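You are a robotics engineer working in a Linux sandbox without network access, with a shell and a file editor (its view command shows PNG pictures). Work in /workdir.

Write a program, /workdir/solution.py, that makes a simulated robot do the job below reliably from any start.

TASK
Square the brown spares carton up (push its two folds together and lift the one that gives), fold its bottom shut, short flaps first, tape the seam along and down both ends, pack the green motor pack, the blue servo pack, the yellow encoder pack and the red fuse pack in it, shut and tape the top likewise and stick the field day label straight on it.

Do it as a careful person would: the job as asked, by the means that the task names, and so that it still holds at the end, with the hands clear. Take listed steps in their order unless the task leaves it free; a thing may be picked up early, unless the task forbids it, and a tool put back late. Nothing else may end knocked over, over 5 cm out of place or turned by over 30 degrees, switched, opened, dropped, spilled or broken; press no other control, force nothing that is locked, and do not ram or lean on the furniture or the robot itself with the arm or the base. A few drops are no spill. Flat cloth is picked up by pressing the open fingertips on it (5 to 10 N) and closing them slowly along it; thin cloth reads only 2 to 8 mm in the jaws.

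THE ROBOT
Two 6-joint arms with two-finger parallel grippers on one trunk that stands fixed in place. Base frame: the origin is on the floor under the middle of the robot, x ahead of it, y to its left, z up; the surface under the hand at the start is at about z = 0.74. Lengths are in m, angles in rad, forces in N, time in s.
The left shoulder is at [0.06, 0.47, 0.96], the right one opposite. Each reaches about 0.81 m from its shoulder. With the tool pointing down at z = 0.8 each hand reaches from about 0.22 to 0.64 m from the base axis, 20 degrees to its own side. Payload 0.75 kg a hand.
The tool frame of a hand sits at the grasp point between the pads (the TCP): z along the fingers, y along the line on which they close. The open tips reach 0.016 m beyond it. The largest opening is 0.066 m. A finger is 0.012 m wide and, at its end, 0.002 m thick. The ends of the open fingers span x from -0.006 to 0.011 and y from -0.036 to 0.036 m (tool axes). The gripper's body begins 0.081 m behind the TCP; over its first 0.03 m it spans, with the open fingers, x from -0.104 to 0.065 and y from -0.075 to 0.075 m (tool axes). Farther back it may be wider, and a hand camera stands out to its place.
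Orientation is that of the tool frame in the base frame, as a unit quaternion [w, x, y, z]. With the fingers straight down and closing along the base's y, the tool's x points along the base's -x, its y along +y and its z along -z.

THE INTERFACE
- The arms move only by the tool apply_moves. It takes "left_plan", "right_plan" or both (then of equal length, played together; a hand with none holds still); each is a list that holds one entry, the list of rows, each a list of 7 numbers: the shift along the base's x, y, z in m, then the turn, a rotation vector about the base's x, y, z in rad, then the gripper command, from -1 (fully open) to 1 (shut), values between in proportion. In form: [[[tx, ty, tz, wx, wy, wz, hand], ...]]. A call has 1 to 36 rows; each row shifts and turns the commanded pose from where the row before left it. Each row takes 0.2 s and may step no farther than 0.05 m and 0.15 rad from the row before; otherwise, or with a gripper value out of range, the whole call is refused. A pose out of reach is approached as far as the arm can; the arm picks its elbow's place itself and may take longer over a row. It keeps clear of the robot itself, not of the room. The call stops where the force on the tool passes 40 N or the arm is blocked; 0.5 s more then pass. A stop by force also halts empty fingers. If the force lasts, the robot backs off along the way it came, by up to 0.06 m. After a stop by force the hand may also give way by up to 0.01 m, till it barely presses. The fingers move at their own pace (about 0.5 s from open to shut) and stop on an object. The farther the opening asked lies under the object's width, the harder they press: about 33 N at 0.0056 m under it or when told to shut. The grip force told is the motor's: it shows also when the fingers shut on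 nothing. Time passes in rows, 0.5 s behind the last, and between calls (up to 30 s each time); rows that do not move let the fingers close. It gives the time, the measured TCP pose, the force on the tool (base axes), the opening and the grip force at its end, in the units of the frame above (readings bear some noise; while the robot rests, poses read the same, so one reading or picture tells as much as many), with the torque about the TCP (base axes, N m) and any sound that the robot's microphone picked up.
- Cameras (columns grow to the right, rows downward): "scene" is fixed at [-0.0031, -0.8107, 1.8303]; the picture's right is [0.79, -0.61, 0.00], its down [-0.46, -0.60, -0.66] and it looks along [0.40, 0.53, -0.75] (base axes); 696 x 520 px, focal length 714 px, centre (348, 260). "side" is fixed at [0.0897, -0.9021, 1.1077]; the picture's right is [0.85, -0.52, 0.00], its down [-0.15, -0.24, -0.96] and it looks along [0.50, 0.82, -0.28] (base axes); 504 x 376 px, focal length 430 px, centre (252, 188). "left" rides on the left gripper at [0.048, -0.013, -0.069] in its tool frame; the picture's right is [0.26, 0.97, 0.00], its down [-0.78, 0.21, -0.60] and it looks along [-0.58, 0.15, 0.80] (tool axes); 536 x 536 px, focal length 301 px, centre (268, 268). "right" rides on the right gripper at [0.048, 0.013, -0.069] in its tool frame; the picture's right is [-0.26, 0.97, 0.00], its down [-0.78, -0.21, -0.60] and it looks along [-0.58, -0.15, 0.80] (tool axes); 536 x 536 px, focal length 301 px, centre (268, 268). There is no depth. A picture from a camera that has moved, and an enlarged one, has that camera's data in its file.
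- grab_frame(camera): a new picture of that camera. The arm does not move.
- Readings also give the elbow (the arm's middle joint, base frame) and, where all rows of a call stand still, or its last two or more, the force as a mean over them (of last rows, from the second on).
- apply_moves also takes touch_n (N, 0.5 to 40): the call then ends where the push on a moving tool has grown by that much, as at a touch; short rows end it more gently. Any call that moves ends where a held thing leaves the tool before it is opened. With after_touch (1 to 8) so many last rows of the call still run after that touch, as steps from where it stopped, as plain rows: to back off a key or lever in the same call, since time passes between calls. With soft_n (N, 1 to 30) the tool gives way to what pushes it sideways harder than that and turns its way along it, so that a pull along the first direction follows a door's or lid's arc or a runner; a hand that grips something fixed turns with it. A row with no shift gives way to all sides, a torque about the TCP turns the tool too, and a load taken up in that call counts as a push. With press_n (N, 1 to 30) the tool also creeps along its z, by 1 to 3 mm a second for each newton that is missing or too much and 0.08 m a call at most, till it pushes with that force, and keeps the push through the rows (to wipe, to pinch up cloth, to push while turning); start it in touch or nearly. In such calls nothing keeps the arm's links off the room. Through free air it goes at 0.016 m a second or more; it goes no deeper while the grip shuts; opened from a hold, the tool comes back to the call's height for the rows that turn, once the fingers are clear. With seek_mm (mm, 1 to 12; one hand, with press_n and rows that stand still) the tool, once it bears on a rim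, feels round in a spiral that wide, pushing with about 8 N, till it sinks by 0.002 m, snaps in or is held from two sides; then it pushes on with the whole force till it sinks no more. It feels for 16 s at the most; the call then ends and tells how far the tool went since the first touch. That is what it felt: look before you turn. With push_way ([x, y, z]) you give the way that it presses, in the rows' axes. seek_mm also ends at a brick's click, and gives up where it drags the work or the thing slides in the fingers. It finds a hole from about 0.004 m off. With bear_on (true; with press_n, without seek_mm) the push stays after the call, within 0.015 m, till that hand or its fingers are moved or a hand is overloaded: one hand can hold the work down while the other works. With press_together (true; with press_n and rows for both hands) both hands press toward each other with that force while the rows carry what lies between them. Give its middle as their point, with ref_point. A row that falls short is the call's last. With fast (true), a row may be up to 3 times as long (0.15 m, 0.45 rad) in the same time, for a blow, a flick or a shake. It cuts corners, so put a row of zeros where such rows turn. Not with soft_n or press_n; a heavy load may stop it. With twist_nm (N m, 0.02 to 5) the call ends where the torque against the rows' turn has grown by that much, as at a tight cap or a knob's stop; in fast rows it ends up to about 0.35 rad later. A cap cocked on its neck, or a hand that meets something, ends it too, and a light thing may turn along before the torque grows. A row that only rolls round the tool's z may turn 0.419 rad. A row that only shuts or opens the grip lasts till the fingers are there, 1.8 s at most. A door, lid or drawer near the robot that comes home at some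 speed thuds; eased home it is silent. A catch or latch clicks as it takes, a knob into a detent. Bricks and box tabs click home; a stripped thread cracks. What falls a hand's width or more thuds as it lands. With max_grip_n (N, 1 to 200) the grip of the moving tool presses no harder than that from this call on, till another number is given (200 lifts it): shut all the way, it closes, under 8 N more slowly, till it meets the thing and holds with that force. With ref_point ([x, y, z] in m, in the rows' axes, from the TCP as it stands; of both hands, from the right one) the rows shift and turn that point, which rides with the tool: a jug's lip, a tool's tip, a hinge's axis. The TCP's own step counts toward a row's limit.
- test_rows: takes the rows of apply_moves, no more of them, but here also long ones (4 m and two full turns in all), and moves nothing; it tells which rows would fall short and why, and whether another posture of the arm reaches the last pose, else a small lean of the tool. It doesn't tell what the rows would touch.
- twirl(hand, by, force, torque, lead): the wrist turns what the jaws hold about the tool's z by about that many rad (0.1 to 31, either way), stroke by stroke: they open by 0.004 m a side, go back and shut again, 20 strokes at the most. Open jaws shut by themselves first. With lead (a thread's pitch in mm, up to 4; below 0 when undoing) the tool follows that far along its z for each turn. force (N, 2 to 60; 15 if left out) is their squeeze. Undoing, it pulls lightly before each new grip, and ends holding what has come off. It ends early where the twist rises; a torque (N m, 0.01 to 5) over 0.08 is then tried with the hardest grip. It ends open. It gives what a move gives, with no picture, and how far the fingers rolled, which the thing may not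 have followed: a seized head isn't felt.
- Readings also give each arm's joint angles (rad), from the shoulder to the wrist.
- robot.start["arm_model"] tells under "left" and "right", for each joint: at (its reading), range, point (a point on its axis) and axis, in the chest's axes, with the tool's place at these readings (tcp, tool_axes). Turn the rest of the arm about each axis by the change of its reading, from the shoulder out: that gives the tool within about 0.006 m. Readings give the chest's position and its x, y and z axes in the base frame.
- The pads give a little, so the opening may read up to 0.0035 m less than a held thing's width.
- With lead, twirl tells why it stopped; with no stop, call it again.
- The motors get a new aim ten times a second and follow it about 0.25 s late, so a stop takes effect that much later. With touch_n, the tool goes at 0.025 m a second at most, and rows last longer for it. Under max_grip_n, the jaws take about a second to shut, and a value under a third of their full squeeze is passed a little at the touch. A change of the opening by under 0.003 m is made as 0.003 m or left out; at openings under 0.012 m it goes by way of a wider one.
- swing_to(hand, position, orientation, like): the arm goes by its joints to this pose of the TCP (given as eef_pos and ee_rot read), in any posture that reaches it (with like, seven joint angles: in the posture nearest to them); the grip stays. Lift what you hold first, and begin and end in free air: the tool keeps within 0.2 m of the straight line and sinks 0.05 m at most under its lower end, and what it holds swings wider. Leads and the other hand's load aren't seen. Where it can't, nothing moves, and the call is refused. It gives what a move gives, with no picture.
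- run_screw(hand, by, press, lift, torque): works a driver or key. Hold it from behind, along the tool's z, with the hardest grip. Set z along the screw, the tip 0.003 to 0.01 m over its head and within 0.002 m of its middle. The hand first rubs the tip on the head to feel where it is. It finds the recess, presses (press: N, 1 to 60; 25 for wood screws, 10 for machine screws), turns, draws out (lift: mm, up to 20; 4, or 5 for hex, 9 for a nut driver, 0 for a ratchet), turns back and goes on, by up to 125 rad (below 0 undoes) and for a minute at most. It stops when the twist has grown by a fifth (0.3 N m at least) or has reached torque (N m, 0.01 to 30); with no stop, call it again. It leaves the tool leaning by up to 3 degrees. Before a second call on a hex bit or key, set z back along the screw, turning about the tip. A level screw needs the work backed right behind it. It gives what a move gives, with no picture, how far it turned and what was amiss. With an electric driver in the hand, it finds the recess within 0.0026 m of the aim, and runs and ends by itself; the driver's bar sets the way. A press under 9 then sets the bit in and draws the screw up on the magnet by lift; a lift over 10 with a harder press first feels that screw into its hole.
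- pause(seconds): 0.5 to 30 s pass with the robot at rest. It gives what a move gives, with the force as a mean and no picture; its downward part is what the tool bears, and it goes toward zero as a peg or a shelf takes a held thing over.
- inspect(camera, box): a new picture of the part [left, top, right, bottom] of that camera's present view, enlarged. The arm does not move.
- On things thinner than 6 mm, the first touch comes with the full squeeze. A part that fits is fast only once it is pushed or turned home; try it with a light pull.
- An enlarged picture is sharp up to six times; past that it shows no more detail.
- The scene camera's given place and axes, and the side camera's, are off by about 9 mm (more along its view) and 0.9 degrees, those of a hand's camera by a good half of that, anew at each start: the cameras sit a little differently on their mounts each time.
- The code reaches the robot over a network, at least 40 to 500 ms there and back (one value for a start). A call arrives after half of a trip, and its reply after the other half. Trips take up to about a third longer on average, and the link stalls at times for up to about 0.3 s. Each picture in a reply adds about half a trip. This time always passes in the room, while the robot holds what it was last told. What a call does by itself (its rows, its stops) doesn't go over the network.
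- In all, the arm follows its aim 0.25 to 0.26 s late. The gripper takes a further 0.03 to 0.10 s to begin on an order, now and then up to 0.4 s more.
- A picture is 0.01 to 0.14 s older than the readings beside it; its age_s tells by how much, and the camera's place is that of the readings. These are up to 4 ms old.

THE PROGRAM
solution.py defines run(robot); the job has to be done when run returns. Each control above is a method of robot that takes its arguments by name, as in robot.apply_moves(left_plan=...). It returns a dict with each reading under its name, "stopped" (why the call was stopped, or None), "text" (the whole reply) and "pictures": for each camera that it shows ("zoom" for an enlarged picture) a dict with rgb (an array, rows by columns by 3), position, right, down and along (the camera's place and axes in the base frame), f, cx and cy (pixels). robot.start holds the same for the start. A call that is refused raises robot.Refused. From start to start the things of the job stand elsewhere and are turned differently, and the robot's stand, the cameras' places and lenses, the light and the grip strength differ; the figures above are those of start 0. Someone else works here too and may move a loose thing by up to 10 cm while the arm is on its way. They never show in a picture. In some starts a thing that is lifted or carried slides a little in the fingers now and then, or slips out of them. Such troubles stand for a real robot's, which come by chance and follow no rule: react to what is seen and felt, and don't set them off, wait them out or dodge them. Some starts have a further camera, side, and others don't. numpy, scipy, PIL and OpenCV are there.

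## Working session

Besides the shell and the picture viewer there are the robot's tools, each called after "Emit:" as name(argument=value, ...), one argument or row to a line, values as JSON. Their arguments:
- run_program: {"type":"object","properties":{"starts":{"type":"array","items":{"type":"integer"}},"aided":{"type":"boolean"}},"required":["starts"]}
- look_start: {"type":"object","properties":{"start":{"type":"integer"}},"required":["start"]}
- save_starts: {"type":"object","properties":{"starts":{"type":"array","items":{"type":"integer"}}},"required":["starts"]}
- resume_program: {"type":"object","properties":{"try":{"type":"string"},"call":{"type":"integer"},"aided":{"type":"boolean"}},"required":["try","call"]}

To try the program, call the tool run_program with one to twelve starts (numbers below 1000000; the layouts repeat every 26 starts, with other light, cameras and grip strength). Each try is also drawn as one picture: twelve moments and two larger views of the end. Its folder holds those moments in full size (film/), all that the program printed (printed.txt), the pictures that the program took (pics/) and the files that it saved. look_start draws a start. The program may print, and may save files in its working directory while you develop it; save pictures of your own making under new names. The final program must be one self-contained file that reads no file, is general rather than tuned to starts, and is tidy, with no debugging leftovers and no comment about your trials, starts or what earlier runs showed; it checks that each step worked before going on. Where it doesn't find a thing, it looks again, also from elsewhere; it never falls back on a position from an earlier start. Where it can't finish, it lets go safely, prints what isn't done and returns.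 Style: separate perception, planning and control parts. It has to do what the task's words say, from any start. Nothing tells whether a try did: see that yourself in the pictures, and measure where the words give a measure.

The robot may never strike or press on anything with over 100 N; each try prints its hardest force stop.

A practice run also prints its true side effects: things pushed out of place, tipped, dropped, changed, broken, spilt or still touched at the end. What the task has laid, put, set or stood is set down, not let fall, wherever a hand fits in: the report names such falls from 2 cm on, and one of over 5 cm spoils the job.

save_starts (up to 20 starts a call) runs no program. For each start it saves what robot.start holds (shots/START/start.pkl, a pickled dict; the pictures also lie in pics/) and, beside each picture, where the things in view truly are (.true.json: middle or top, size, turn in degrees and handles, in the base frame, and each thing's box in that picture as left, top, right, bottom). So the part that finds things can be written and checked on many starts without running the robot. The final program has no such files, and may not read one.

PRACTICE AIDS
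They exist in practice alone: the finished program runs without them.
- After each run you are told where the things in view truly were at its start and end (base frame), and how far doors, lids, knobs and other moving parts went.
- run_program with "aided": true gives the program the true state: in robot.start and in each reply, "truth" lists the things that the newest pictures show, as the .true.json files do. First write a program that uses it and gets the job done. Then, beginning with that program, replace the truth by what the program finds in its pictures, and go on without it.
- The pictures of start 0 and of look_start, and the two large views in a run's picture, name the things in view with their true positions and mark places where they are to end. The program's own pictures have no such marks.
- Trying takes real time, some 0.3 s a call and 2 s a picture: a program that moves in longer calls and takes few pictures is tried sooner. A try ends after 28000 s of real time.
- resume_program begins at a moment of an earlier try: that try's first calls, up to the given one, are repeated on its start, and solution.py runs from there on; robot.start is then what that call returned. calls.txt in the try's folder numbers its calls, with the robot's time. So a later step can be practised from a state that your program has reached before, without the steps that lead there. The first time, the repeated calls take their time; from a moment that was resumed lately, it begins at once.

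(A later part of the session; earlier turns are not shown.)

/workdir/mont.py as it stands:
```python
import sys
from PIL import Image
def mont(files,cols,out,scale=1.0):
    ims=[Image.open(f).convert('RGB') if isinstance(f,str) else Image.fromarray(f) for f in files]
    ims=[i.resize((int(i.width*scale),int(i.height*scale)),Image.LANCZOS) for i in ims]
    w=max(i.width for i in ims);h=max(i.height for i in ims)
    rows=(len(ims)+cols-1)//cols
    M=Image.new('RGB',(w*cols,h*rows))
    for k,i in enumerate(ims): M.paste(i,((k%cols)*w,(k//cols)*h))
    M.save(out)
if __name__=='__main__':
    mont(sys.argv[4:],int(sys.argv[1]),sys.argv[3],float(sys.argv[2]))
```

```bash
cd /workdir; cat src/y_dev.py; cat dry.py; cat lib.py
```

```text
# ---------------------------------------------------------------- development helpers
import pickle, json, os
np.set_printoptions(precision=4, suppress=True, linewidth=170)


class Tap:
    """Wraps the robot; logs every call and keeps the newest truth."""
    def __init__(self, robot):
        self._r = robot; self.start = robot.start; self.Refused = robot.Refused
        self.truth = {}; self.n = 0; self.k = 0; self.rig = None; self.last = robot.start; self.log = open('log.txt', 'w'); self.recs = []
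        self._take(robot.start)
    def _take(self, r):
        self.fresh = set()
        for t in r.get('truth') or []:
            k = t['name'].replace('brown spares ', ''); self.truth[k] = t; self.fresh.add(k)
        if 'left_eef_pos' in r: self.last = r
    def __getattr__(self, name):
        f = getattr(self._r, name)
        def call(**k):
            r = f(**k); self.n += 1; self._take(r)
            o = {a: b for a, b in k.items() if not a.endswith('_plan')}
            n = [(a[0], len(b[0])) for a, b in k.items() if a.endswith('_plan')]
            s = '%d %s %s %s t=%s stop=%s' % (self.n, name, n, o, self.last.get('time_s'), r.get('stopped'))
            if 'left_eef_pos' in r:
                for h in SIDES:
                    s += ' | %s p%s f%s m%s g%s/%s' % (h[0], r[h + '_eef_pos'], r[h + '_ft_force'], r[h + '_moment'], r[h + '_finger_gap'], r[h + '_finger_force'])
                extra = [l for l in r['text'].split('\n') if not l.startswith(('left', 'right', 'time_s', 'chest', 'truth'))]
                if extra: s += ' || ' + '; '.join(extra)[:300]
            self.log.write(s + '\n'); self.log.flush()
            pics = {c: {a: (b.tolist() if hasattr(b, 'tolist') else b) for a, b in p.items() if a != 'rgb'} for c, p in (r.get('pictures') or {}).items()}
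            with open('recs.jsonl', 'a') as fo:
                fo.write(json.dumps({'n': self.n, 'who': ''.join(a for a, b in n), 'call': name, 'opts': str(o), 'pics': pics, 'truth': r.get('truth'), 'stop': r.get('stopped'),
                                     'arm': {h: dict(aim=[a.aim.p.tolist(), a.aim.R.tolist(), a.aim.load.tolist()], sent=[a.sent.p.tolist(), a.sent.R.tolist()], jaws=a.jaws, **{k: getattr(a, k).tolist() for k in ('wanted', 'lead', 'trim', 'offsets')}) for h, a in self.rig.arms.items()} if self.rig else None,
                                     'read': {a: b for a, b in self.last.items() if a.startswith(('left_', 'right_', 'time_s'))}}) + '\n')
            return r
        return call


def show(rig, tag='', sides=SIDES):
    s = tag
    for h in sides:
        m = rig[h].pose; a = rig[h].aim
        s += ' |%s p%s e%s r%s f%s g%.1f' % (h[0], m.p.round(3), ((m.p - a.p) * 1000).round(0), np.degrees(to_rotvec(m.R @ a.R.T)).round(0), rig[h].force.round(0), rig[h].gap * 1000)
    print(s)


def cstate(tap, tag=''):
    T = tap.truth; s = tag
    if 'carton' in T and 'carton' in tap.fresh:
        c = T['carton']; s += ' body %s y%s t%s' % (c['centre'], c['yaw'], c['tilt'])
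    if 'carton inside' in T: s += ' in %s y%s' % (T['carton inside']['top'], T['carton inside']['yaw'])
    for k in sorted(T):
        if 'now' in T[k] and k in tap.fresh:
            s += ' %s=%d' % (''.join(w[0] for w in k.split()[1:3]), T[k]['now'])
    print(s)


def snap(tap, name, cam='scene', centre=None, size=0.5):
    """Saves a picture, enlarged about a point if one is given."""
    if centre is None:
        p = tap.grab_frame(camera=cam)['pictures'][cam]
    else:
        c = tap.cams[cam]; d = np.array(centre) - c['position']; z = d @ c['along']
        u, v = c['cx'] + c['f'] * (d @ c['right']) / z, c['cy'] + c['f'] * (d @ c['down']) / z
        W, H = 2 * c['cx'], 2 * c['cy']; w = min(W, c['f'] * size / z) / 2; h = w * H / W
        u = min(max(u, w), W - w); v = min(max(v, h), H - h)
        p = tap.inspect(camera=cam, box=[int(u - w), int(v - h), int(u + w), int(v + h)])['pictures']['zoom']
    im = np.ascontiguousarray(p['rgb'][..., ::-1]); im = (255 * (im / 255.) ** 0.75).astype(np.uint8)
    cv2.putText(im, name, (5, 20), 0, 0.7, (0, 255, 255), 2)
    tap.k += 1
    cv2.imwrite('s_%03d_%s.png' % (tap.k, name), im)
    return p


def begin(robot, frm=None, usecal=True):
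    """frm = 'RUN:CALL' when resuming."""
    import glob
    recs = []
    if frm:
        d, n = frm.split(':'); d = glob.glob('/workdir/runs/%s*' % d)[0]; n = int(n)
        first = pickle.load(open(d + '/first.pkl', 'rb')) if glob.glob(d + '/first.pkl') else pickle.load(open('/workdir/shots/%d/start.pkl' % int(d.split('start')[1]), 'rb'))
        recs = [r for r in map(json.loads, open(d + '/recs.jsonl')) if r['n'] <= n]
        for k, v in list(recs[-1]['read'].items()) + list(first.items()): robot.start.setdefault(k, v)
    else:
        first = robot.start
    pickle.dump(first, open('first.pkl', 'wb'))
    with open('recs.jsonl', 'w') as fo:
        for r in recs: fo.write(json.dumps(r) + '\n')
    tap = Tap(robot); rig = tap.rig = Rig(tap); tap.cams = first['pictures']; tap.first = first
    if frm:
        tap.n = n; now = tap.truth; tap.truth = {}; tap._take({'truth': first.get('truth')})
        for r in recs: tap._take(r)
        tap.truth.update(now)
        r = [r for r in recs if r['call'] in ('apply_moves', 'swing_to')][-1]
        for h in SIDES:
            a = rig[h]
            if 'arm' in r:
                o = r['arm'][h]; a.jaws = o['jaws']; a.offsets = np.array(o['offsets']); a.sent = Pose(*o['sent']); a.aim = Pose(o['aim'][0], o['aim'][1], np.array(o['aim'][2]))
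                for k in ('wanted', 'lead', 'trim'): setattr(a, k, np.array(o[k]))
                if r['stop'] and h[0] in r.get('who', 'lr'): a.hold()
            else: a.jaws = r['aim'][h][2]
    tap.st = int((d if frm else os.getcwd()).split('start')[-1].split('_')[0]) if 'start' in (d if frm else os.getcwd()) else 25
    if (not frm or 'arm' not in r) and usecal:
        x = pickle.load(open('/workdir/cal/%d.pkl' % tap.st, 'rb'))['x']
        for h, k in (('left', 0), ('right', 12)): rig[h].offsets = x[k:k + 6].copy(); rig.take_over(h)
    return tap, rig


def at(R,tip,p): return Pose(np.array(p)-R@np.array(tip,float),R)
def body(tap):
    T=tap.truth['carton inside']; y=rad(T['yaw']); R=turn(Z,y)
    return Pose(vec(T['top'][0],T['top'][1],0.74)+R@vec(0,0.045,0),R)
TIP=vec(0.0025,0,0.016)
def down(yaw): return axes_zy(-Z,heading(yaw))
CAM_P = {'left': vec(0.048, -0.013, -0.069), 'right': vec(0.048, 0.013, -0.069)}
CAM_A = {'left': unit(vec(-0.58, 0.15, 0.80)), 'right': unit(vec(-0.58, -0.15, 0.80))}
def hsnap(tap, name, side, centre, size):
    """Hand camera, enlarged about a point."""
    c = tap.grab_frame(camera=side)['pictures'][side]; tap.cams = dict(tap.cams); tap.cams[side] = c
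    return snap(tap, name, side, centre, size)


def dev_look(rig, side, eye, target, floor=0.80):
    """The reachable tool pose that puts the camera at eye looking at target, with the hand highest."""
    a = unit(np.array(target) - eye); A = axes_zx(vec(-0.25, CAM_A[side][1] * 0.3, 0.97), X); best = None; now = rig[side].q; m = rig[side].model
    for k in range(36):
        R = turn(a, rad(10 * k)) @ axes_zx(a, vec(1, 0.1, 0.01)) @ A.T; P = Pose(eye - R @ CAM_P[side], R)
        low = P(np.array([[0, .036, .016], [0, -.036, .016], [-.104, 0, -.1], [0, .075, -.08], [0, -.075, -.08], [-.104, 0, -.15], [0, 0, -.22]]))[:, 2].min()
        for q in m.solve(P):
            if m.room(q) > 0.1 and q[4] > 0.1 and low > floor:
                c = np.abs(q - now).max()
                if best is None or c < best[0]: best = c, P
    return best[1]


def tr(tap, name, key='centre'):
    return np.array(tap.truth['carton ' + name][key], float)
def box(tap):
    """Standing carton from truth: origin on the table under its middle, x across (away from robot), y along (to the left)."""
    T = tap.truth['carton inside']; return flat_pose(T['top'][0], T['top'][1], 0.74, wrap(rad(T['yaw'] + 90), math.pi))
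def flaps(tap, end):
    return ' '.join('%s=%s%s' % (w[0], tap.truth['carton %s %s flap' % (w, end)]['now'], '' if 'carton %s %s flap' % (w, end) in tap.fresh else '?') for w in ('left', 'right', 'front', 'back') if 'carton %s %s flap' % (w, end) in tap.truth)


def cview(tap, side, centre=None, size=0.3):
    """Calibrated hand-camera view (dev calibration file)."""
    c = pickle.load(open('/workdir/cal/%d.pkl' % tap.st, 'rb')); k = 12 * SIDES.index(side); x = c['x']
    P = tap.rig[side].pose * Pose(*c['mount'][side]) * Pose(x[k + 6:k + 9], from_rotvec(x[k + 9:k + 12]))
    v = View(tap.grab_frame(camera=side)['pictures'][side], P)
    if centre is not None:
        u = v.project(np.array(centre)); w = min(268, v.f * size / 2 / norm(centre - P.p)); u = np.clip(u, w, 536 - w)
        z = View(tap.inspect(camera=side, box=[int(u[0] - w), int(u[1] - w), int(u[0] + w), int(u[1] + w)])['pictures']['zoom'])
        z.pose = P * v.given.inv() * z.given; v = z
    tap.k += 1; pickle.dump(dict(rgb=v.rgb, f=v.f, centre=v.centre, p=v.pose.p, R=v.pose.R), open('v_%03d.pkl' % tap.k, 'wb'))
    return v
def save(tap, name, rgb):
    im = np.ascontiguousarray(rgb[..., ::-1]); cv2.putText(im, name, (5, 20), 0, 0.7, (0, 255, 255), 2); tap.k += 1
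    cv2.imwrite('s_%03d_%s.png' % (tap.k, name), im)
def loadv(fn):
    d = pickle.load(open(fn, 'rb')); v = View.__new__(View); v.rgb = d['rgb']; v.f = d['f']; v.centre = d['centre']; v.pose = Pose(d['p'], d['R']); v.size = vec(*v.rgb.shape[1::-1]); return v


ROLLER = vec(0.1415, -0.0505, 0)
def grasp(beta, u=-0.04, k=-1):
    b = rad(beta); return Pose((u, -0.018, -0.008), axes_zx(vec(math.sin(b), 0, -math.cos(b)), k * vec(math.cos(b), 0, math.sin(b))))
def gun(p, al, t=Y):
    a = rad(al); u = -math.cos(a) * t - math.sin(a) * Z; v = -math.sin(a) * t + math.cos(a) * Z
    return at(np.column_stack([u, v, np.cross(u, v)]), ROLLER, p)
def gunstate(tap, g, tag=''):
    """In-hand error of the gun from truth."""
    a = tap.rig['right']; tap.grab_frame(camera='right'); t = tap.truth['red tape gun']; G = a.pose * g.inv()
    c, h = G.inv()(np.array(t['centre'])), G.inv()(np.array(t['handles'][0])); d = c - h
    print(tag, 'gun c', (c * 1000).round(), 'pitch %.1f pry %.1f' % (math.degrees(math.atan2(d[2], d[0])), math.degrees(math.atan2(d[1], d[0]) - math.atan2(0.0173, 0.0937))), 'gap', a.gap, 'm', tap.last['right_moment'], 'f', a.force, '' if 'red tape gun' in tap.fresh else 'stale', tap.n)


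def lean(az, tau):
    """Tool leaning back toward az by tau; jaws close across."""
    b = heading(az); return axes_zx(-b * math.sin(tau) - Z * math.cos(tau), b * math.cos(tau) - Z * math.sin(tau))
def tapes(tap):
    for k, t in tap.truth.items():
        if 'tape' in k and 'roll' not in k and k in tap.fresh: print('   ', k, {a: b for a, b in t.items() if a not in ('name', 'box')})
SG = {'left': 1, 'right': -1}
def fork(s, c, yaw, roll, out=0.0, F=0.0):
    e = heading(yaw + math.pi / 2); o = e * SG[s]
    R = turn(e, roll) @ lean(bearing(o), rad(90 - 10 * math.cos(roll)))
    return at(R, TIP, c + o * (0.1135 + out)).pushing(-o * F)
def carry_path(s, c0, yaw0, c1, yaw1, r0, roll, zc, F):
    hi0, hi1 = vec(*c0[:2], zc), vec(*c1[:2], zc)
    return [fork(s, c0, yaw0, r0, 0, F)] + [fork(s, hi0 + (hi1 - hi0) * k, yaw0 + (yaw1 - yaw0) * k, r0 + roll * k, 0, F) for k in np.linspace(0, 1, 9)] + [fork(s, c1, yaw1, r0 + roll, 0, F)]
"""dry.py START|RUNDIR:CALL : runs solution.py against a kinematics-only stand-in."""
import sys,os,pickle,json,glob,runpy,io,contextlib,traceback
import numpy as np
from scipy.spatial.transform import Rotation
G=runpy.run_path('/workdir/solution.py')
class Fake:
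    class Refused(Exception): pass
    def __init__(s,arg):
        if ':' in arg:
            d,n=arg.split(':'); d=glob.glob('/workdir/runs/%s*'%d)[0]; st=int(d.split('start')[1].split('_')[0])%26
            s.start=pickle.load(open('/workdir/shots/%d/start.pkl'%st,'rb')); T={}
            for l in open(d+'/recs.jsonl'):
                r=json.loads(l)
                if r['n']>int(n): break
                s.start.update(r['read'])
                for t in r['truth'] or []: T[t['name']]=t
        else:
            st=int(arg); s.start=pickle.load(open('/workdir/shots/%d/start.pkl'%st,'rb')); T={}
            for f in glob.glob('/workdir/shots/%d/pics/*.true.json'%st):
                for t in json.load(open(f))['things']: T[t['name']]=t
        s.start['truth']=list(T.values()); s.start['dry']=True; s.r=dict(s.start)
        s.m={h:G['ArmModel'](s.start['arm_model'][h],np.array(s.start['chest position'])) for h in ('left','right')}
    def _set(s,h,P,q):
        x,y,z,w=Rotation.from_matrix(P.R).as_quat(); s.r[h+'_eef_pos']=list(P.p); s.r[h+'_ee_rot']=[w,x,y,z]
        s.r[h+'_joint angles']=list(np.insert(q,2,0))
    def apply_moves(s,**k):
        s.r=dict(s.r)
        for h in s.m:
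            if h+'_plan' not in k: continue
            w,x,y,z=s.r[h+'_ee_rot']; P=G['Pose'](s.r[h+'_eef_pos'],Rotation.from_quat([x,y,z,w]).as_matrix())
            q=np.delete(s.r[h+'_joint angles'],2)
            for row in k[h+'_plan'][0]:
                assert np.linalg.norm(row[:3])<=0.05 and np.linalg.norm(row[3:6])<=0.15,row
                P=G['Pose'](P.p+row[:3],G['from_rotvec'](row[3:6])@P.R); q2=s.m[h].follow([P],q)[0]
                if np.abs(q2-q).max()>0.5: print('!! jump',h,q.round(2),q2.round(2),file=sys.stderr)
                q=q2; s.r[h+'_finger_gap']=(1-row[6])*0.033
            s._set(h,P,q)
        s.r['time_s']+=0.5+0.2*len(next(v for a,v in k.items() if a.endswith('_plan'))[0])
        return s.r
    def swing_to(s,hand,position,orientation,like=None):
        s.r=dict(s.r); w,x,y,z=orientation; s._set(hand,G['Pose'](position,Rotation.from_quat([x,y,z,w]).as_matrix()),np.delete(like,2)); return s.r
    def pause(s,**k): return s.r
    def grab_frame(s,camera): return {'pictures':{camera:s.start['pictures'][camera]},'stopped':None}
    def inspect(s,camera,box): return {'pictures':{'zoom':s.start['pictures'][camera]},'stopped':None}
os.makedirs('/tmp/dry',exist_ok=True); os.chdir('/tmp/dry')
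f=Fake(sys.argv[1]); buf=io.StringIO()
try:
    with contextlib.redirect_stdout(buf if len(sys.argv)<3 else sys.stdout): G['run'](f)
    print('dry ok, t=%.0f'%f.r['time_s'])
except Exception:
    print(buf.getvalue()[-400:]); print(''.join(l for l in traceback.format_exc().splitlines(True) if not l.strip().startswith(('~','^')))[-1200:])
import glob,re
for f in sorted(glob.glob('/workdir/src/[a-y]_*.py')): exec(open(f).read())
def gridded(im,hx,hy,step,every=0.01,c=(0,0)):
    im=im.copy()
    for x in np.arange(math.ceil((c[0]-hx)/every)*every,c[0]+hx,every):
        u=int(round((x-c[0]+hx)/step)); cv2.line(im,(u,0),(u,8),(255,255,0),1); cv2.putText(im,'%d'%round(x*1000),(u-10,20),0,0.33,(255,255,0))
        for y in np.arange(math.ceil((c[1]-hy)/every)*every,c[1]+hy,every):
            v=int(round((hy-y+c[1])/step)); im[max(v-1,0):v+1,max(u-1,0):u+1]=(255,255,0); cv2.putText(im,'%d'%round(y*1000),(0,v+3),0,0.33,(255,255,0))
    return im
def out(ims,fn='/workdir/v/a.png',cols=None):
    H=max(i.shape[0] for i in ims); W=max(i.shape[1] for i in ims); cols=cols or len(ims)
    ims=[np.pad(i if i.ndim==3 else np.dstack([i]*3),((0,H-i.shape[0]),(0,W-i.shape[1]),(0,0))) for i in ims]; ims+=[ims[0]*0]*(-len(ims)%cols)
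    cv2.imwrite(fn,np.vstack([np.hstack(ims[k:k+cols]) for k in range(0,len(ims),cols)])[...,::-1])
def truth(st):
    T={}
    for f in glob.glob('/workdir/shots/%d/pics/*.true.json'%st):
        for t in json.load(open(f))['things']: T[t['name'].replace('brown spares ','')]=t
    return T
def start(st): return pickle.load(open('/workdir/shots/%d/start.pkl'%st,'rb'))
```

```bash
cd /workdir; for f in h30 e28 e30 e31 e32; do echo "#### $f"; cat exp/$f.py; done
```

```text
#### h30
def run(robot):
    tap,rig=begin(robot,'045:210'); a=rig['right']; B=box(tap); t=B.R[:,1]; TOP=0.179; END=0.1135; r=0.012
    g=(grasp(31,-0.037).inv()*Pose((0.005,-0.002,0.001),turn(Y,rad(6)))).inv()
    def P(s,h,al=85,F=(0,0,0)):
        p=B((0,s,TOP+h)); G=gun(p,al,t); return (G*g).pushing(Z*4.5,G((0.025,0.005,0))).pushing(np.array(F,float),p)
    def heard(): return [l.split('heard: ')[1].split(';')[0] for l in open('log.txt').readlines()[-4:] if 'heard' in l]
    def st(tag,pic=True):
        G=a.pose*g.inv(); r=B.inv()(G(ROLLER)); print(tag,'s %.0f h %.0f lat %.0f al %.1f roll %.1f'%(r[1]*1000,(r[2]-TOP)*1000,r[0]*1000,math.degrees(math.atan2(-G.R[2,0],-G.R[:,0]@t)),math.degrees(G.R[2,2])),end=' '); gunstate(tap,g)
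        if pic: snap(tap,tag,'scene',G(ROLLER)+Z*0.03,0.4)
        print('   ',heard(),a.q.round(2),tap.truth['carton inside']['top'],tap.truth['carton inside']['yaw'])
#### e28
def run(robot):
    tap,rig=begin(robot,'043:181'); sg={'left':1,'right':-1}; H=0.177; B=box(tap); dry=robot.start.get('dry')
    def st(tag):
        tap.grab_frame(camera='scene'); print(tag,flaps(tap,'bottom'),tap.truth['carton inside']['top'],tap.truth['carton inside']['yaw'],rig['left'].q.round(2),rig['right'].q.round(2),tap.n)
    def clamp(s,B,out,dz=0,F=0):
        e=B.R[:,1]*sg[s]; return at(lean(bearing(e),rad(80)),TIP,B((0,0,0.135+dz))+e*(0.1135+out)).pushing(-e*F)
    B2=flat_pose(0.43,-0.19,0.74,rad(30))
    rig.go({s:clamp(s,B,0.03,0.14) for s in SIDES})
    rig.swing({s:[clamp(s,B,0.03,0.14),clamp(s,B,0),clamp(s,B2,0),clamp(s,B2,0.03,0.14)] for s in SIDES}); st('over')
    rig.go({s:clamp(s,B,0.02) for s in SIDES})
    rig.go({s:[clamp(s,B,0.003),clamp(s,B,0,0,7)] for s in SIDES},speed=0.05)
    rig.go({s:[clamp(s,B,0,0.02,7),clamp(s,B2,0,0.02,7),clamp(s,B2,0,-0.002,7)] for s in SIDES},speed=0.06,spin=0.3); st('moved')
    rig.go({s:[clamp(s,B2,0.02),clamp(s,B2,0.03,0.14)] for s in SIDES},speed=0.1); st('off')
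    B=B2 if dry else box(tap); t=B.R[:,1]
    P=lambda z: at(lean(bearing(t)-rad(15),rad(55)),TIP,B((0,0.04,H+z)))
    rig.set_jaws({'left':0.066}); rig.swing({'left':[P(0.12),P(0)]})
    rig.go({'left':P(0.05)}); rig.go({'left':P(0.006).pushing(-Z*15)},speed=0.05); st('hold')
    a=rig['right']; G=flat_pose(0.544,-0.566,0.769,rad(10)); g=grasp(31,-0.037)
    rig.swing({'right':(G*g).shifted(Z*0.15)}); rig.set_jaws({'right':0.05}); rig.go({'right':(G*g).shifted(Z*0.04)}); rig.settle(['right'])
    rig.go({'right':G*g},speed=0.05); rig.set_jaws({'right':0})
    rig.go({'right':(G*g).shifted(Z*0.2)},speed=0.1); gunstate(tap,g,'up')
    rig.swing({'right':[gun(B((0,s,h)),al,t)*g for s,h,al in ((-0.17,0.14,60),(-0.12,0.2,60),(0,0.19,60),(0.125,0.19,30),(0.128,0.13,30))]},spin=0.4); gunstate(tap,g); st('gun')
    snap(tap,'upright','scene',B((0,-0.1,0.2)),0.7); print(tap.n)
#### e30
def run(robot):
    tap,rig=begin(robot,'045:210'); a=rig['right']; B=box(tap); t=B.R[:,1]; TOP=0.179; END=0.1135; r=0.012
    g=(grasp(31,-0.037).inv()*Pose((0.005,-0.002,0.001),turn(Y,rad(6)))).inv()
    def P(s,h,al=85,F=(0,0,0)):
        p=B((0,s,TOP+h)); G=gun(p,al,t); return (G*g).pushing(Z*4.5,G((0.025,0.005,0))).pushing(np.array(F,float),p)
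    def heard(): return [l.split('heard: ')[1].split(';')[0] for l in open('log.txt').readlines()[-4:] if 'heard' in l]
    def st(tag,pic=True):
        G=a.pose*g.inv(); r=B.inv()(G(ROLLER)); print(tag,'s %.0f h %.0f lat %.0f al %.1f roll %.1f'%(r[1]*1000,(r[2]-TOP)*1000,r[0]*1000,math.degrees(math.atan2(-G.R[2,0],-G.R[:,0]@t)),math.degrees(G.R[2,2])),end=' '); gunstate(tap,g)
        if pic: snap(tap,tag,'scene',G(ROLLER)+Z*0.03,0.4)
        print('   ',heard(),a.q.round(2),tap.truth['carton inside']['top'],tap.truth['carton inside']['yaw'])
    A=60
    rig.go({'right':P(-END-r-0.015,-0.055,A)},speed=0.06); rig.settle(['right']); st('off',False)
    rig.go({'right':[P(-END-r,-0.055,A),P(-END-r,-0.055,A,F=t*5)]},speed=0.03)
    rig.go({'right':[P(-END-r,-0.015,A,F=t*5),P(-END-r,0.0,A,F=t*2+Z*2),P(-END-r+0.004,0.02,A,F=Z*2)]},speed=0.03); st('up',False)
    rig.go({'right':[P(-END+0.015,0.02,A,F=t*1),P(-END+0.018,r,A,F=-Z*8)]},speed=0.03); st('corner',False)
    rig.go({'right':P(-0.05,r,A,F=-Z*8)},speed=0.04); st('top')
    L=lambda z,s=0.05: at(lean(bearing(t)-rad(38),rad(62)),TIP,B((0.058,s,TOP+z)))
    rig.go({'left':rig['left'].aim.slack().shifted(Z*0.03+t*0.01)},speed=0.06)
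    rig.go({'left':L(0.035)},jaws={'left':0.0}); rig.go({'left':[L(0.006),L(0.003).pushing(-Z*14)]},speed=0.05); show(rig)
    rig.go({'right':P(0.04,r,45,F=-Z*8)},speed=0.04); st('mid')
    rig.go({'right':P(0.098,r,30,F=-Z*8)},speed=0.04); st('end'); print(tap.n)
#### e31
def run(robot):
    tap,rig=begin(robot,'046:231'); a=rig['right']; B=box(tap); t=B.R[:,1]; TOP=0.179; END=0.1135; r=0.012
    g=(grasp(31,-0.037).inv()*Pose((0.005,-0.002,0.001),turn(Y,rad(6)))).inv()
    def P(s,h,al=85,F=(0,0,0)):
        p=B((0,s,TOP+h)); G=gun(p,al,t); return (G*g).pushing(Z*4.5,G((0.025,0.005,0))).pushing(np.array(F,float),p)
    def heard(): return [l.split('heard: ')[1].split(';')[0] for l in open('log.txt').readlines()[-4:] if 'heard' in l]
    def st(tag,pic=True):
        G=a.pose*g.inv(); r=B.inv()(G(ROLLER)); print(tag,'s %.0f h %.0f lat %.0f al %.1f roll %.1f'%(r[1]*1000,(r[2]-TOP)*1000,r[0]*1000,math.degrees(math.atan2(-G.R[2,0],-G.R[:,0]@t)),math.degrees(G.R[2,2])),end=' '); gunstate(tap,g)
        if pic: snap(tap,tag,'scene',G(ROLLER)+Z*0.03,0.4)
        print('   ',heard(),a.q.round(2),tap.truth['carton inside']['top'],tap.truth['carton inside']['yaw'])
    A=25
    rig.go({'right':[P(0.108,r,A,F=-Z*4),P(END+0.003,r-0.001,A,F=-Z*1),P(END+r+0.008,0.004,A),P(END+r+0.008,-0.008,A)]},speed=0.02); st('round',False)
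    rig.settle(['right'],tries=1); st('settled',False)
    rig.go({'right':P(END+r,-0.008,A,F=-t*4)},speed=0.02); st('in',False)
    rig.go({'right':P(END+r,-0.05,A,F=-t*4)},speed=0.02); st('50')
    for al in (35,45,55):
        rig.go({'right':P(END+r,-0.05-(al-25)*0.0002,al,F=-t*3)},speed=0.02,spin=0.2); st('al%d'%al,False)
    rig.go({'right':P(END+r+0.01,-0.065,55)},speed=0.02); st('pull',False)
    rig.go({'right':P(END+r+0.025,-0.05,55)},speed=0.03); st('away')
    save(tap,'l',cview(tap,'left').rgb); print(tap.n)
#### e32
def run(robot):
    tap,rig=begin(robot,'048:252'); a=rig['right']; B=box(tap); t=B.R[:,1]; TOP=0.179; END=0.1135; r=0.012
    g=(grasp(31,-0.037).inv()*Pose((0.005,-0.002,0.001),turn(Y,rad(6)))).inv()
    def P(s,h,al=85,F=(0,0,0)):
        p=B((0,s,TOP+h)); G=gun(p,al,t); return (G*g).pushing(Z*4.5,G((0.025,0.005,0))).pushing(np.array(F,float),p)
    def heard(): return [l.split('heard: ')[1].split(';')[0] for l in open('log.txt').readlines()[-4:] if 'heard' in l]
    def st(tag,pic=True):
        G=a.pose*g.inv(); r=B.inv()(G(ROLLER)); print(tag,'s %.0f h %.0f lat %.0f al %.1f roll %.1f'%(r[1]*1000,(r[2]-TOP)*1000,r[0]*1000,math.degrees(math.atan2(-G.R[2,0],-G.R[:,0]@t)),math.degrees(G.R[2,2])),end=' '); gunstate(tap,g)
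        if pic: snap(tap,tag,'scene',G(ROLLER)+Z*0.03,0.4)
        print('   ',heard(),a.q.round(2),tap.truth['carton inside']['top'],tap.truth['carton inside']['yaw'])
    rig.go({'right':[P(END+0.04,0.03,55),P(0.05,0.07,60),P(-0.15,0.05,60)]},speed=0.12)
    rig.go({'left':rig['left'].aim.slack().shifted(Z*0.05+t*0.03)},speed=0.06)
    G=flat_pose(0.544,-0.566,0.769,rad(10)); W=lambda dz,k=1: (G*g).shifted(Z*dz).pushing(Z*4.5*k,G((0.025,0.005,dz)))
    rig.swing({'right':[W(0.2),W(0)]},spin=0.4); rig.go({'right':W(0.025)}); rig.settle(['right']); gunstate(tap,g,'over')
    rig.go({'right':[W(0),W(-0.002,0)]},speed=0.03); gunstate(tap,g,'down'); rig.set_jaws({'right':0.055}); rig.go({'right':[W(0.03,0).shifted(-G.R[:,0]*0.015),W(0.22,0)]},speed=0.1); gunstate(tap,g,'off'); print(tap.truth['red tape gun'])
    V=at(lean(bearing(t),rad(50)),TIP,B((0,END+0.10,TOP+0.02)))
    rig.set_jaws({'left':0.066}); rig.swing({'left':V.shifted(Z*0.03)}); save(tap,'far',cview(tap,'left').rgb); print(tap.n)
    B=box(tap); c0=B((0,0,0.115)); c1=vec(0.43,-0.17,0.74+0.0055+0.173-0.115); best=[]
    for r0 in (-180,-90,0,90):
        for roll in (180,-180):
            for y1 in (15,30):
                print(r0,roll,y1,[round(rig[s].model.rate([fork(s,c0+Z*0.15,B.yaw,rad(r0),0.03)]+carry_path(s,c0,B.yaw,c1,rad(y1),rad(r0),rad(roll),0.91,7)+[fork(s,c1+Z*0.15,rad(y1),rad(r0+roll),0.03)])[0],1) for s in SIDES],end='; ')
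```

```bash
cd /workdir; for f in e12 e13 e15 e22 e17; do echo "#### $f"; cat exp/$f.py; done; cat sm.sh; cat k5.py
```

```text
#### e12
def run(robot):
    tap,rig=begin(robot,'017:70'); tip=vec(0,0,0.016); dry=robot.start.get('dry')
    B=body(tap); e=B.R[:,0]; ang=lambda: tap.truth['carton left wall']['now']
    def st(tag):
        print(tag,(B.inv()(rig.read('left')(tip))*1000).round(),(B.inv()(rig.read('right')(tip))*1000).round(),rig.force('left').round(),rig.force('right').round(),ang(),tap.truth['carton inside']['top'],tap.n)
    RL=rig.aim['left'].R; RR=rig.aim['right'].R
    def L(F): return rig.leaning('left',at(RL,tip,B((-0.110,0,-0.004))),e*F-Z*7)
    def Rr(th,F,dz=0):
        t=rad(th); R=turn(B.R[:,1],-rad(min(th,60)*0.3))@RR
        return rig.leaning('right',at(R,tip,B((0.106+0.15*math.cos(t),0,0.003+0.15*math.sin(t)+dz))),-e*F)
    rig.go({'right':rig.aim['right'].shifted(Z*0.006)},speed=0.03); st('up')
    rig.go({'left':L(4),'right':Rr(2,3)},speed=0.04); st('touch')
    rig.go({'left':L(14),'right':Rr(2,14)},speed=0.04); st('push')
    for th,F in ((8,14),(15,10),(30,6),(50,4),(70,3),(90,3)):
        rig.go({'left':L(F),'right':Rr(th,F)},speed=0.05); st(th)
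        if th in (30,90): snap(tap,'th%d'%th,'side',B((0.08,0,0.07)),0.45)
    a=rig.aim['right']
    rig.go({'right':a.shifted(e*0.08)},speed=0.06); st('free'); tap.pause(seconds=3); st('3s'); snap(tap,'free','side',B((0.08,0,0.07)),0.45)
#### e13
def run(robot):
    tap,rig=begin(robot,'021:80'); tip=vec(0,0,0.016); dry=robot.start.get('dry')
    B=body(tap); e=B.R[:,0]; ang=lambda: tap.truth['carton right wall']['now']
    def st(tag):
        print(tag,(B.inv()(rig.read('right')(tip))*1000).round(),rig.force('right').round(),ang(),tap.truth['carton inside']['top'],tap.truth['carton inside']['yaw'],tap.n)
    RR=rig.aim['right'].R; print(rig.aim['right'](tip),B.inv()(rig.aim['right'](tip)))
    def Rr(th,dr=0,dx=0):
        t=rad(th); return at(RR,tip,B((0.104+dx+(0.15+dr)*math.cos(t),0,0.005+(0.15+dr)*math.sin(t))))
    rig.go({'right':rig.aim['right'].shifted(-Z*0.014-e*0.006)},speed=0.03); st('press')
    a=rig.aim['left']; rig.go({'left':[a.shifted(-e*0.02+Z*0.03),a.shifted(-e*0.16+Z*0.12)]}); st('left away')
    for top in (148,160,170):
        t0=93 if dry or top==148 else ang()
        if top>148:
            B=B if dry else body(tap)
            if t0<65: break
            rig.go({'right':[Rr(t0,0.03,-0.01),Rr(t0,-0.008,-0.01)]},speed=0.06); st('on')
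        dx=0 if top==148 else -0.01
        rig.go({'right':[Rr(t,-0.012,dx) for t in np.linspace(t0,top,6)[1:]]},speed=0.06); st(top)
        snap(tap,'th%d'%top,'side',B((0.0,0,0.07)),0.45)
        rig.go({'right':[Rr(t,-0.012,dx) for t in np.linspace(top,90,6)[1:]]},speed=0.06); st('back')
        rig.go({'right':Rr(90,0.03,dx)},speed=0.06); st('free'); tap.pause(seconds=2); st('2s')
#### e15
def run(robot):
    tap,rig=begin(robot,'024:99'); dry=robot.start.get('dry'); tip=vec(0.0025,0,0.016)
    B=body(tap); e=B.R[:,0]; f=B.R[:,1]; c=B((0,0,0.079))
    sg={'left':-1,'right':1}
    def grip(s,c,R,out,F=0):
        pitch=rad(15)*max(0,R[2,2])
        P=at(R@axes_zx(-sg[s]*e-Z*math.tan(pitch),-Z),tip,c+R@(sg[s]*e*(0.1135+out)))
        return rig.leaning(s,P,-sg[s]*F*(R@e)) if F else P
    I=np.eye(3)
    rig.jaws={'left':-0.2,'right':-0.2}
    rig.go({s:rig.aim[s].shifted(Z*(1.0-rig.aim[s].p[2])) for s in SIDES})
    rig.swing({s:grip(s,c+Z*0.14,I,0.03) for s in SIDES}); print([rig.joints(s) for s in SIDES])
    rig.go({s:grip(s,c,I,0.03) for s in SIDES}); show(rig)
    rig.go({s:[grip(s,c,I,0.003),grip(s,c,I,0,7)] for s in SIDES},speed=0.05); show(rig); cstate(tap)
    snap(tap,'clamp')
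    c2=vec(0.43,-0.15,0.74+0.126)
    Rk=lambda k: turn(Z,(rad(-90)-B.yaw)*k)@turn(e,-rad(90)*k)
    rig.go({s:[grip(s,c+Z*0.07,I,0,7)]+[grip(s,(c+Z*0.07)*(1-k)+(c2+Z*0.03)*k,Rk(k),0,7) for k in np.linspace(0,1,7)[1:]] for s in SIDES},speed=0.08,spin=0.5); show(rig); cstate(tap)
    snap(tap,'turned')
    rig.go({s:grip(s,c2-Z*0.004,Rk(1),0,7) for s in SIDES},speed=0.04); show(rig); cstate(tap)
    rig.go({s:grip(s,c2-Z*0.004,Rk(1),0.03) for s in SIDES},speed=0.05); show(rig); cstate(tap)
    rig.go({s:grip(s,c2+Z*0.17,Rk(1),0.04) for s in SIDES}); print([rig.joints(s) for s in SIDES])
    snap(tap,'stand'); snap(tap,'stand','side'); print(tap.n)
    for k,t in tap.truth.items():
        if k.startswith('carton'): print(k,{a:b for a,b in t.items() if a in('centre','pivot','now','axis','top','yaw','tilt')})
#### e22
def run(robot):
    tap,rig=begin(robot,'028:129'); tip=vec(0.0025,0,0.016)
    B=box(tap); ex,ey=B.R[:,0],B.R[:,1]; sg={'left':1,'right':-1}; H=0.173
    def st(tag):
        tap.grab_frame(camera='scene'); show(rig,tag); print('   ',flaps(tap,'bottom'),tap.truth['carton inside']['top'],tap.truth['carton inside']['yaw'],tap.truth['carton left wall']['now'],tap.n)
    def short(s,th,r=0.036,dz=0,F=0):
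        t=rad(th); k=sg[s]; tilt=rad(33 if k>0 else 28)
        R=axes_zx(-k*ey*math.sin(tilt)-Z*math.cos(tilt),k*ey*math.cos(tilt)-Z*math.sin(tilt))
        return at(R,tip,B((0,k*(0.112-r*math.sin(t)+0.006*math.cos(t)),H+r*math.cos(t)+0.004*math.sin(t)+dz))).pushing(F*(-k*ey*math.cos(t)-Z*math.sin(t)))
    rig.go({s:short(s,55) for s in SIDES},jaws={s:0.02 for s in SIDES}); st('at')
    for top,hold in ((125,10),(150,3),(150,15)):
        rig.go({s:[short(s,t,F=8*min(1,(t-55)/50)) for t in np.linspace(55,top,6)[1:]] for s in SIDES},speed=0.04); st(str(top))
        rig.pause(hold); snap(tap,'short','side',B((0,0,0.22)),0.4)
        rig.go({s:[short(s,100),short(s,55)] for s in SIDES},speed=0.08); st('free')
    rig.pause(10); st('10s')
#### e17
def run(robot):
    tap,rig=begin(robot,'034:151'); tip=vec(0.0025,0,0.016)
    B=box(tap); ex,ey=B.R[:,0],B.R[:,1]; sg={'left':1,'right':-1}; H=0.177
    def st(tag):
        tap.grab_frame(camera='scene'); show(rig,tag); print('   ',flaps(tap,'bottom'),tap.truth['carton inside']['top'],tap.truth['carton inside']['yaw'],tap.truth['carton left wall']['now'],tap.n)
    def tilted(s,tilt):
        k=sg[s]; return axes_zx(-k*ey*math.sin(tilt)-Z*math.cos(tilt),k*ey*math.cos(tilt)-Z*math.sin(tilt))
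    def long(s,th,r=0.058,dz=0,F=0):
        t=rad(th); k=-sg[s]; R=tilted(s,rad(57 if s=='left' else 35))
        return at(R,tip,B((k*(0.077-r*math.sin(t)+0.010*math.cos(t)),0,H+r*math.cos(t)+0.006*math.sin(t)+dz))).pushing(F*(-k*ex*math.cos(t)-Z*math.sin(t)))
    rig.go({s:rig[s].aim.shifted(Z*0.09+ey*sg[s]*0.05) for s in SIDES},jaws={s:0.0 for s in SIDES})
    rig.go({s:long(s,-22,dz=0.06) for s in SIDES}); print([rig[s].q for s in SIDES]); show(rig)
    rig.go({s:long(s,-18) for s in SIDES}); st('at'); snap(tap,'at','scene',B((0,0,0.2)),0.6)
    a=-18
    for b in (20,45,70,90):
        rig.go({s:[long(s,t,F=6*min(1,max(0,t/53))) for t in np.linspace(a,b,4)[1:]] for s in SIDES},speed=0.05); st(str(b)); a=b
        if b==45 and tap.truth['carton front bottom flap']['now']<25 and not robot.start.get('dry'): return
        if b in (45,90): snap(tap,'long%d'%b,'scene',B((0,0,0.2)),0.6)
    rig.go({s:long(s,90,F=9) for s in SIDES}); st('press'); rig.pause(2)
    rig.go({'left':[long('left',70),long('left',40),long('left',40,dz=0.04)]},speed=0.08); st('free'); snap(tap,'free','side',B((0,0,0.2)),0.6)
    R=tilted('left',rad(55)); P=lambda x,z: at(R,tip,B((x,0.04,H+z)))
    rig.go({'left':P(-0.018,0.09)},jaws={'left':0.066})
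    rig.go({'left':[P(-0.018,0.03),P(0,0.006).pushing(-Z*15)]},speed=0.05); st('hold')
    rig.go({'right':long('right',90,dz=0.05)},speed=0.08); st('alone')
    snap(tap,'hold','scene',B((0,0,0.2)),0.6); snap(tap,'hold','side',B((0,0,0.2)),0.6)
#!/bin/bash
# sm.sh cols scale [glob] : montage of the newest run's snapshots
cd /workdir; rm -f v/a.png; D=${4:-$(ls -d runs/* | sort -V | tail -1)}; python3 mont.py $1 $2 v/a.png $(eval ls $D/s_${3:-*}.png); echo $D
exec(open('k4.py').read().split("g=grasp")[0])
HAND=np.array([[0,.075,-.081],[0,-.075,-.081],[0,.075,-.105],[0,-.075,-.105],[.065,.02,-.06],[.065,-.02,-.06],[.065,.02,-.1],[.065,-.02,-.1],[-.104,.021,-.1],[-.104,-.021,-.1],[-.104,.021,-.15],[-.104,-.021,-.15]])
def opt(s,c0,y0,c1,y1,roll,zc=0.91):
    res=[]
    for r0 in range(-180,180,30):
        P=[fork(s,c0+Z*0.12,y0,rad(r0),0.03)]+carry_path(s,c0,y0,c1,y1,rad(r0),rad(roll),zc,7)[::1]+[fork(s,c1+Z*0.14,y1,rad(r0+roll),0.03)]
        low=min(p(HAND)[:,2].min() for p in (P[1],P[-2]))-0.74
        if low>0.006: res.append((round(M[s].rate(P)[0],1),r0,round(low*1000)))
    return max(res) if res else None
for (x0,y0,a0),(x1,y1,a1) in (((.43,-.18,30),(.43,-.18,30)),((.43,-.18,30),(.43,-.15,10)),((.43,-.18,30),(.43,-0.02,20)),((.43,-.12,10),(.43,-.12,10)),((.43,-.12,0),(.43,-.12,0)),((.43,0,0),(.43,0,0)),((.38,-.18,30),(.38,-.15,15))):
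    for roll in (180,-180):
        print((x0,y0,a0),(x1,y1,a1),roll,[opt(s,vec(x0,y0,0.85),rad(a0),vec(x1,y1,0.8085),rad(a1),roll) for s in SIDES])
```

Emit:
resume_program(
  try="048_start25",
  call=252,
  aided=true,
)

```text
start 25: the program ran to its end; ended at 408 s after 16 calls; force stops 0; side effects: none; picture: runs/049_start25/film.png
truly, at the start (base frame, m): green motor pack middle [0.439, 0.077, 0.76], turned -136.0 degrees; brown spares carton inside top [0.475, -0.175, 0.818], turned -90.0 degrees; blue servo pack middle [0.533, 0.196, 0.757], turned -100.0 degrees; yellow encoder pack middle [0.448, 0.231, 0.759], turned -25.0 degrees; red fuse pack middle [0.541, 0.092, 0.752], turned -51.0 degrees; field day label middle [0.625, 0.07, 0.815], turned -90.0 degrees; brown spares carton left bottom flap middle [0.435, -0.14, 0.748], turned to 0.0 degrees (shut 90.0, open 0.0); brown spares carton front bottom flap middle [0.431, -0.175, 0.742], turned to 0.0 degrees (shut 90.0, open 0.0); brown spares carton left wall middle [0.52, -0.14, 0.748], turned to 2.0 degrees (shut 90.0, open 0.0); brown spares carton back bottom flap middle [0.431, -0.325, 0.751], turned to 0.0 degrees (shut 90.0, open 0.0); brown spares carton right bottom flap middle [0.435, -0.36, 0.744], turned to -0.0 degrees (shut 90.0, open 0.0); brown spares carton back wall middle [0.52, -0.325, 0.751], turned to 178.0 degrees (shut 90.0, open 0.0); brown spares carton left top flap middle [0.605, -0.14, 0.748], turned to 0.0 degrees (shut 90.0, open 0.0); brown spares carton front top flap middle [0.609, -0.175, 0.742], turned to 0.0 degrees (shut 90.0, open 0.0); brown spares carton right wall middle [0.52, -0.36, 0.744], turned to 2.0 degrees (shut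 90.0, open 0.0)
truly, at the end (base frame, m): brown spares carton middle [0.35, -0.197, 0.866], turned -59.0 degrees; green motor pack middle [0.42, 0.34, 0.76], turned -177.0 degrees; brown spares carton inside top [0.416, -0.158, 0.911], turned -59.0 degrees; blue servo pack middle [0.498, 0.378, 0.774], turned -173.0 degrees; yellow encoder pack middle [0.402, 0.409, 0.759], turned 1.0 degrees; red fuse pack middle [0.516, 0.284, 0.752], turned 6.0 degrees; field day label middle [0.625, 0.07, 0.815], turned -90.0 degrees; brown spares carton left bottom flap middle [0.378, -0.094, 0.913], turned to 90.0 degrees (shut 90.0, open 0.0); brown spares carton left wall middle [0.359, -0.061, 0.866], turned to 89.9 degrees (shut 90.0, open 0.0); brown spares carton front bottom flap middle [0.382, -0.177, 0.917], turned to 90.3 degrees (shut 90.0, open 0.0); brown spares carton back bottom flap middle [0.449, -0.138, 0.917], turned to 90.3 degrees (shut 90.0, open 0.0); brown spares carton left top flap middle [0.359, -0.061, 0.782], turned to -0.0 degrees (shut 90.0, open 0.0); red tape gun middle [0.546, -0.562, 0.769], turned 14.0 degrees; brown spares carton back wall middle [0.482, -0.118, 0.866], turned to 90.1 degrees (shut 90.0, open 0.0); brown spares carton right bottom flap middle [0.453, -0.221, 0.913], turned to 90.0 degrees (shut 90.0, open 0.0); parcel tape roll middle [0.47, -0.77, 0.764], turned 90.0 degrees
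truly, parts that move: brown spares carton left bottom flap turns from 90 (shut) to 0 (open) degrees: 0 at the start, 0 to 91.1 on the way, 90 at the end; brown spares carton front bottom flap turns from 90 (shut) to 0 (open) degrees: 0 at the start, 0 to 90.4 on the way, 90.3 at the end; brown spares carton left wall turns from 90 (shut) to 0 (open) degrees: 2 at the start, 2 to 89.9 on the way, 89.9 at the end; brown spares carton back bottom flap turns from 90 (shut) to 0 (open) degrees: 0 at the start, 0 to 90.4 on the way, 90.3 at the end; brown spares carton right bottom flap turns from 90 (shut) to 0 (open) degrees: -0 at the start, -0 to 91.2 on the way, 90 at the end; brown spares carton back wall turns from 90 (shut) to 0 (open) degrees: 178 at the start, 90.1 to 178 on the way, 90.1 at the end; brown spares carton left top flap turns from 90 (shut) to 0 (open) degrees: 0 at the start, 0 to 0 on the way, -0 at the end; brown spares carton front top flap turns from 90 (shut) to 0 (open) degrees: 0 at the start, 0 to 0.3 on the way, 0.3 at the end
over gun c [-3.  2. -7.] pitch 0.7 pry 0.4 gap 0.0218 m [-0.17, 0.25, -0.08] f [ 1.3 -0.8 -6.4]  260
down gun c [-3.  3. -7.] pitch 0.2 pry 1.0 gap 0.0218 m [0.07, 0.3, 0.19] f [-4.3  1.  19.8]  262
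off gun c [   3.    3. -222.] pitch -0.1 pry 4.6 gap 0.0548 m [-0.06, -0.08, -0.03] f [ 0.5 -0.6 -1.8]  265
{'name': 'red tape gun', 'centre': [0.546, -0.562, 0.769], 'size': [0.307, 0.125, 0.058], 'yaw': 14.0, 'tilt': 0, 'foot_top_z': [0.74, 0.798], 'handles': [[0.46, -0.602, 0.769]]}
268
-180 180 15 [-1.0, -1.0]; -180 180 30 [-1.0, -1.0]; -180 -180 15 [-0.7, 0.6]; -180 -180 30 [-0.7, -0.0]; -90 180 15 [0.6, -1.0]; -90 180 30 [0.8, -1.0]; -90 -180 15 [-1.0, 0.3]; -90 -180 30 [-1.0, -0.6]; 0 180 15 [-1.0, 0.6]; 0 180 30 [-0.8, -0.1]; 0 -180 15 [0.7, -1.0]; 0 -180 30 [-0.8, -1.0]; 90 180 15 [-1.0, 0.2]; 90 180 30 [-1.0, -0.6]; 90 -180 15 [0.6, -1.0]; 90 -180 30 [0.8, -1.0];
```

```bash
cd /workdir; ls runs/049_start25 runs/049_start25/film; python3 -c "
import cv2
a=cv2.imread('runs/049_start25/film.png'); print(a.shape)"
```

```text
runs/049_start25:
calls.txt
film
film.png
first.pkl
log.txt
pics
printed.txt
recs.jsonl
s_002_far.png
solution.py
v_001.pkl

runs/049_start25/film:
00_354s.png
01_354s.png
02_373s.png
03_373s.png
04_373s.png
05_373s.png
06_393s.png
07_393s.png
08_393s.png
09_393s.png
10_408s.png
11_408s.png
(1000, 1280, 3)
```

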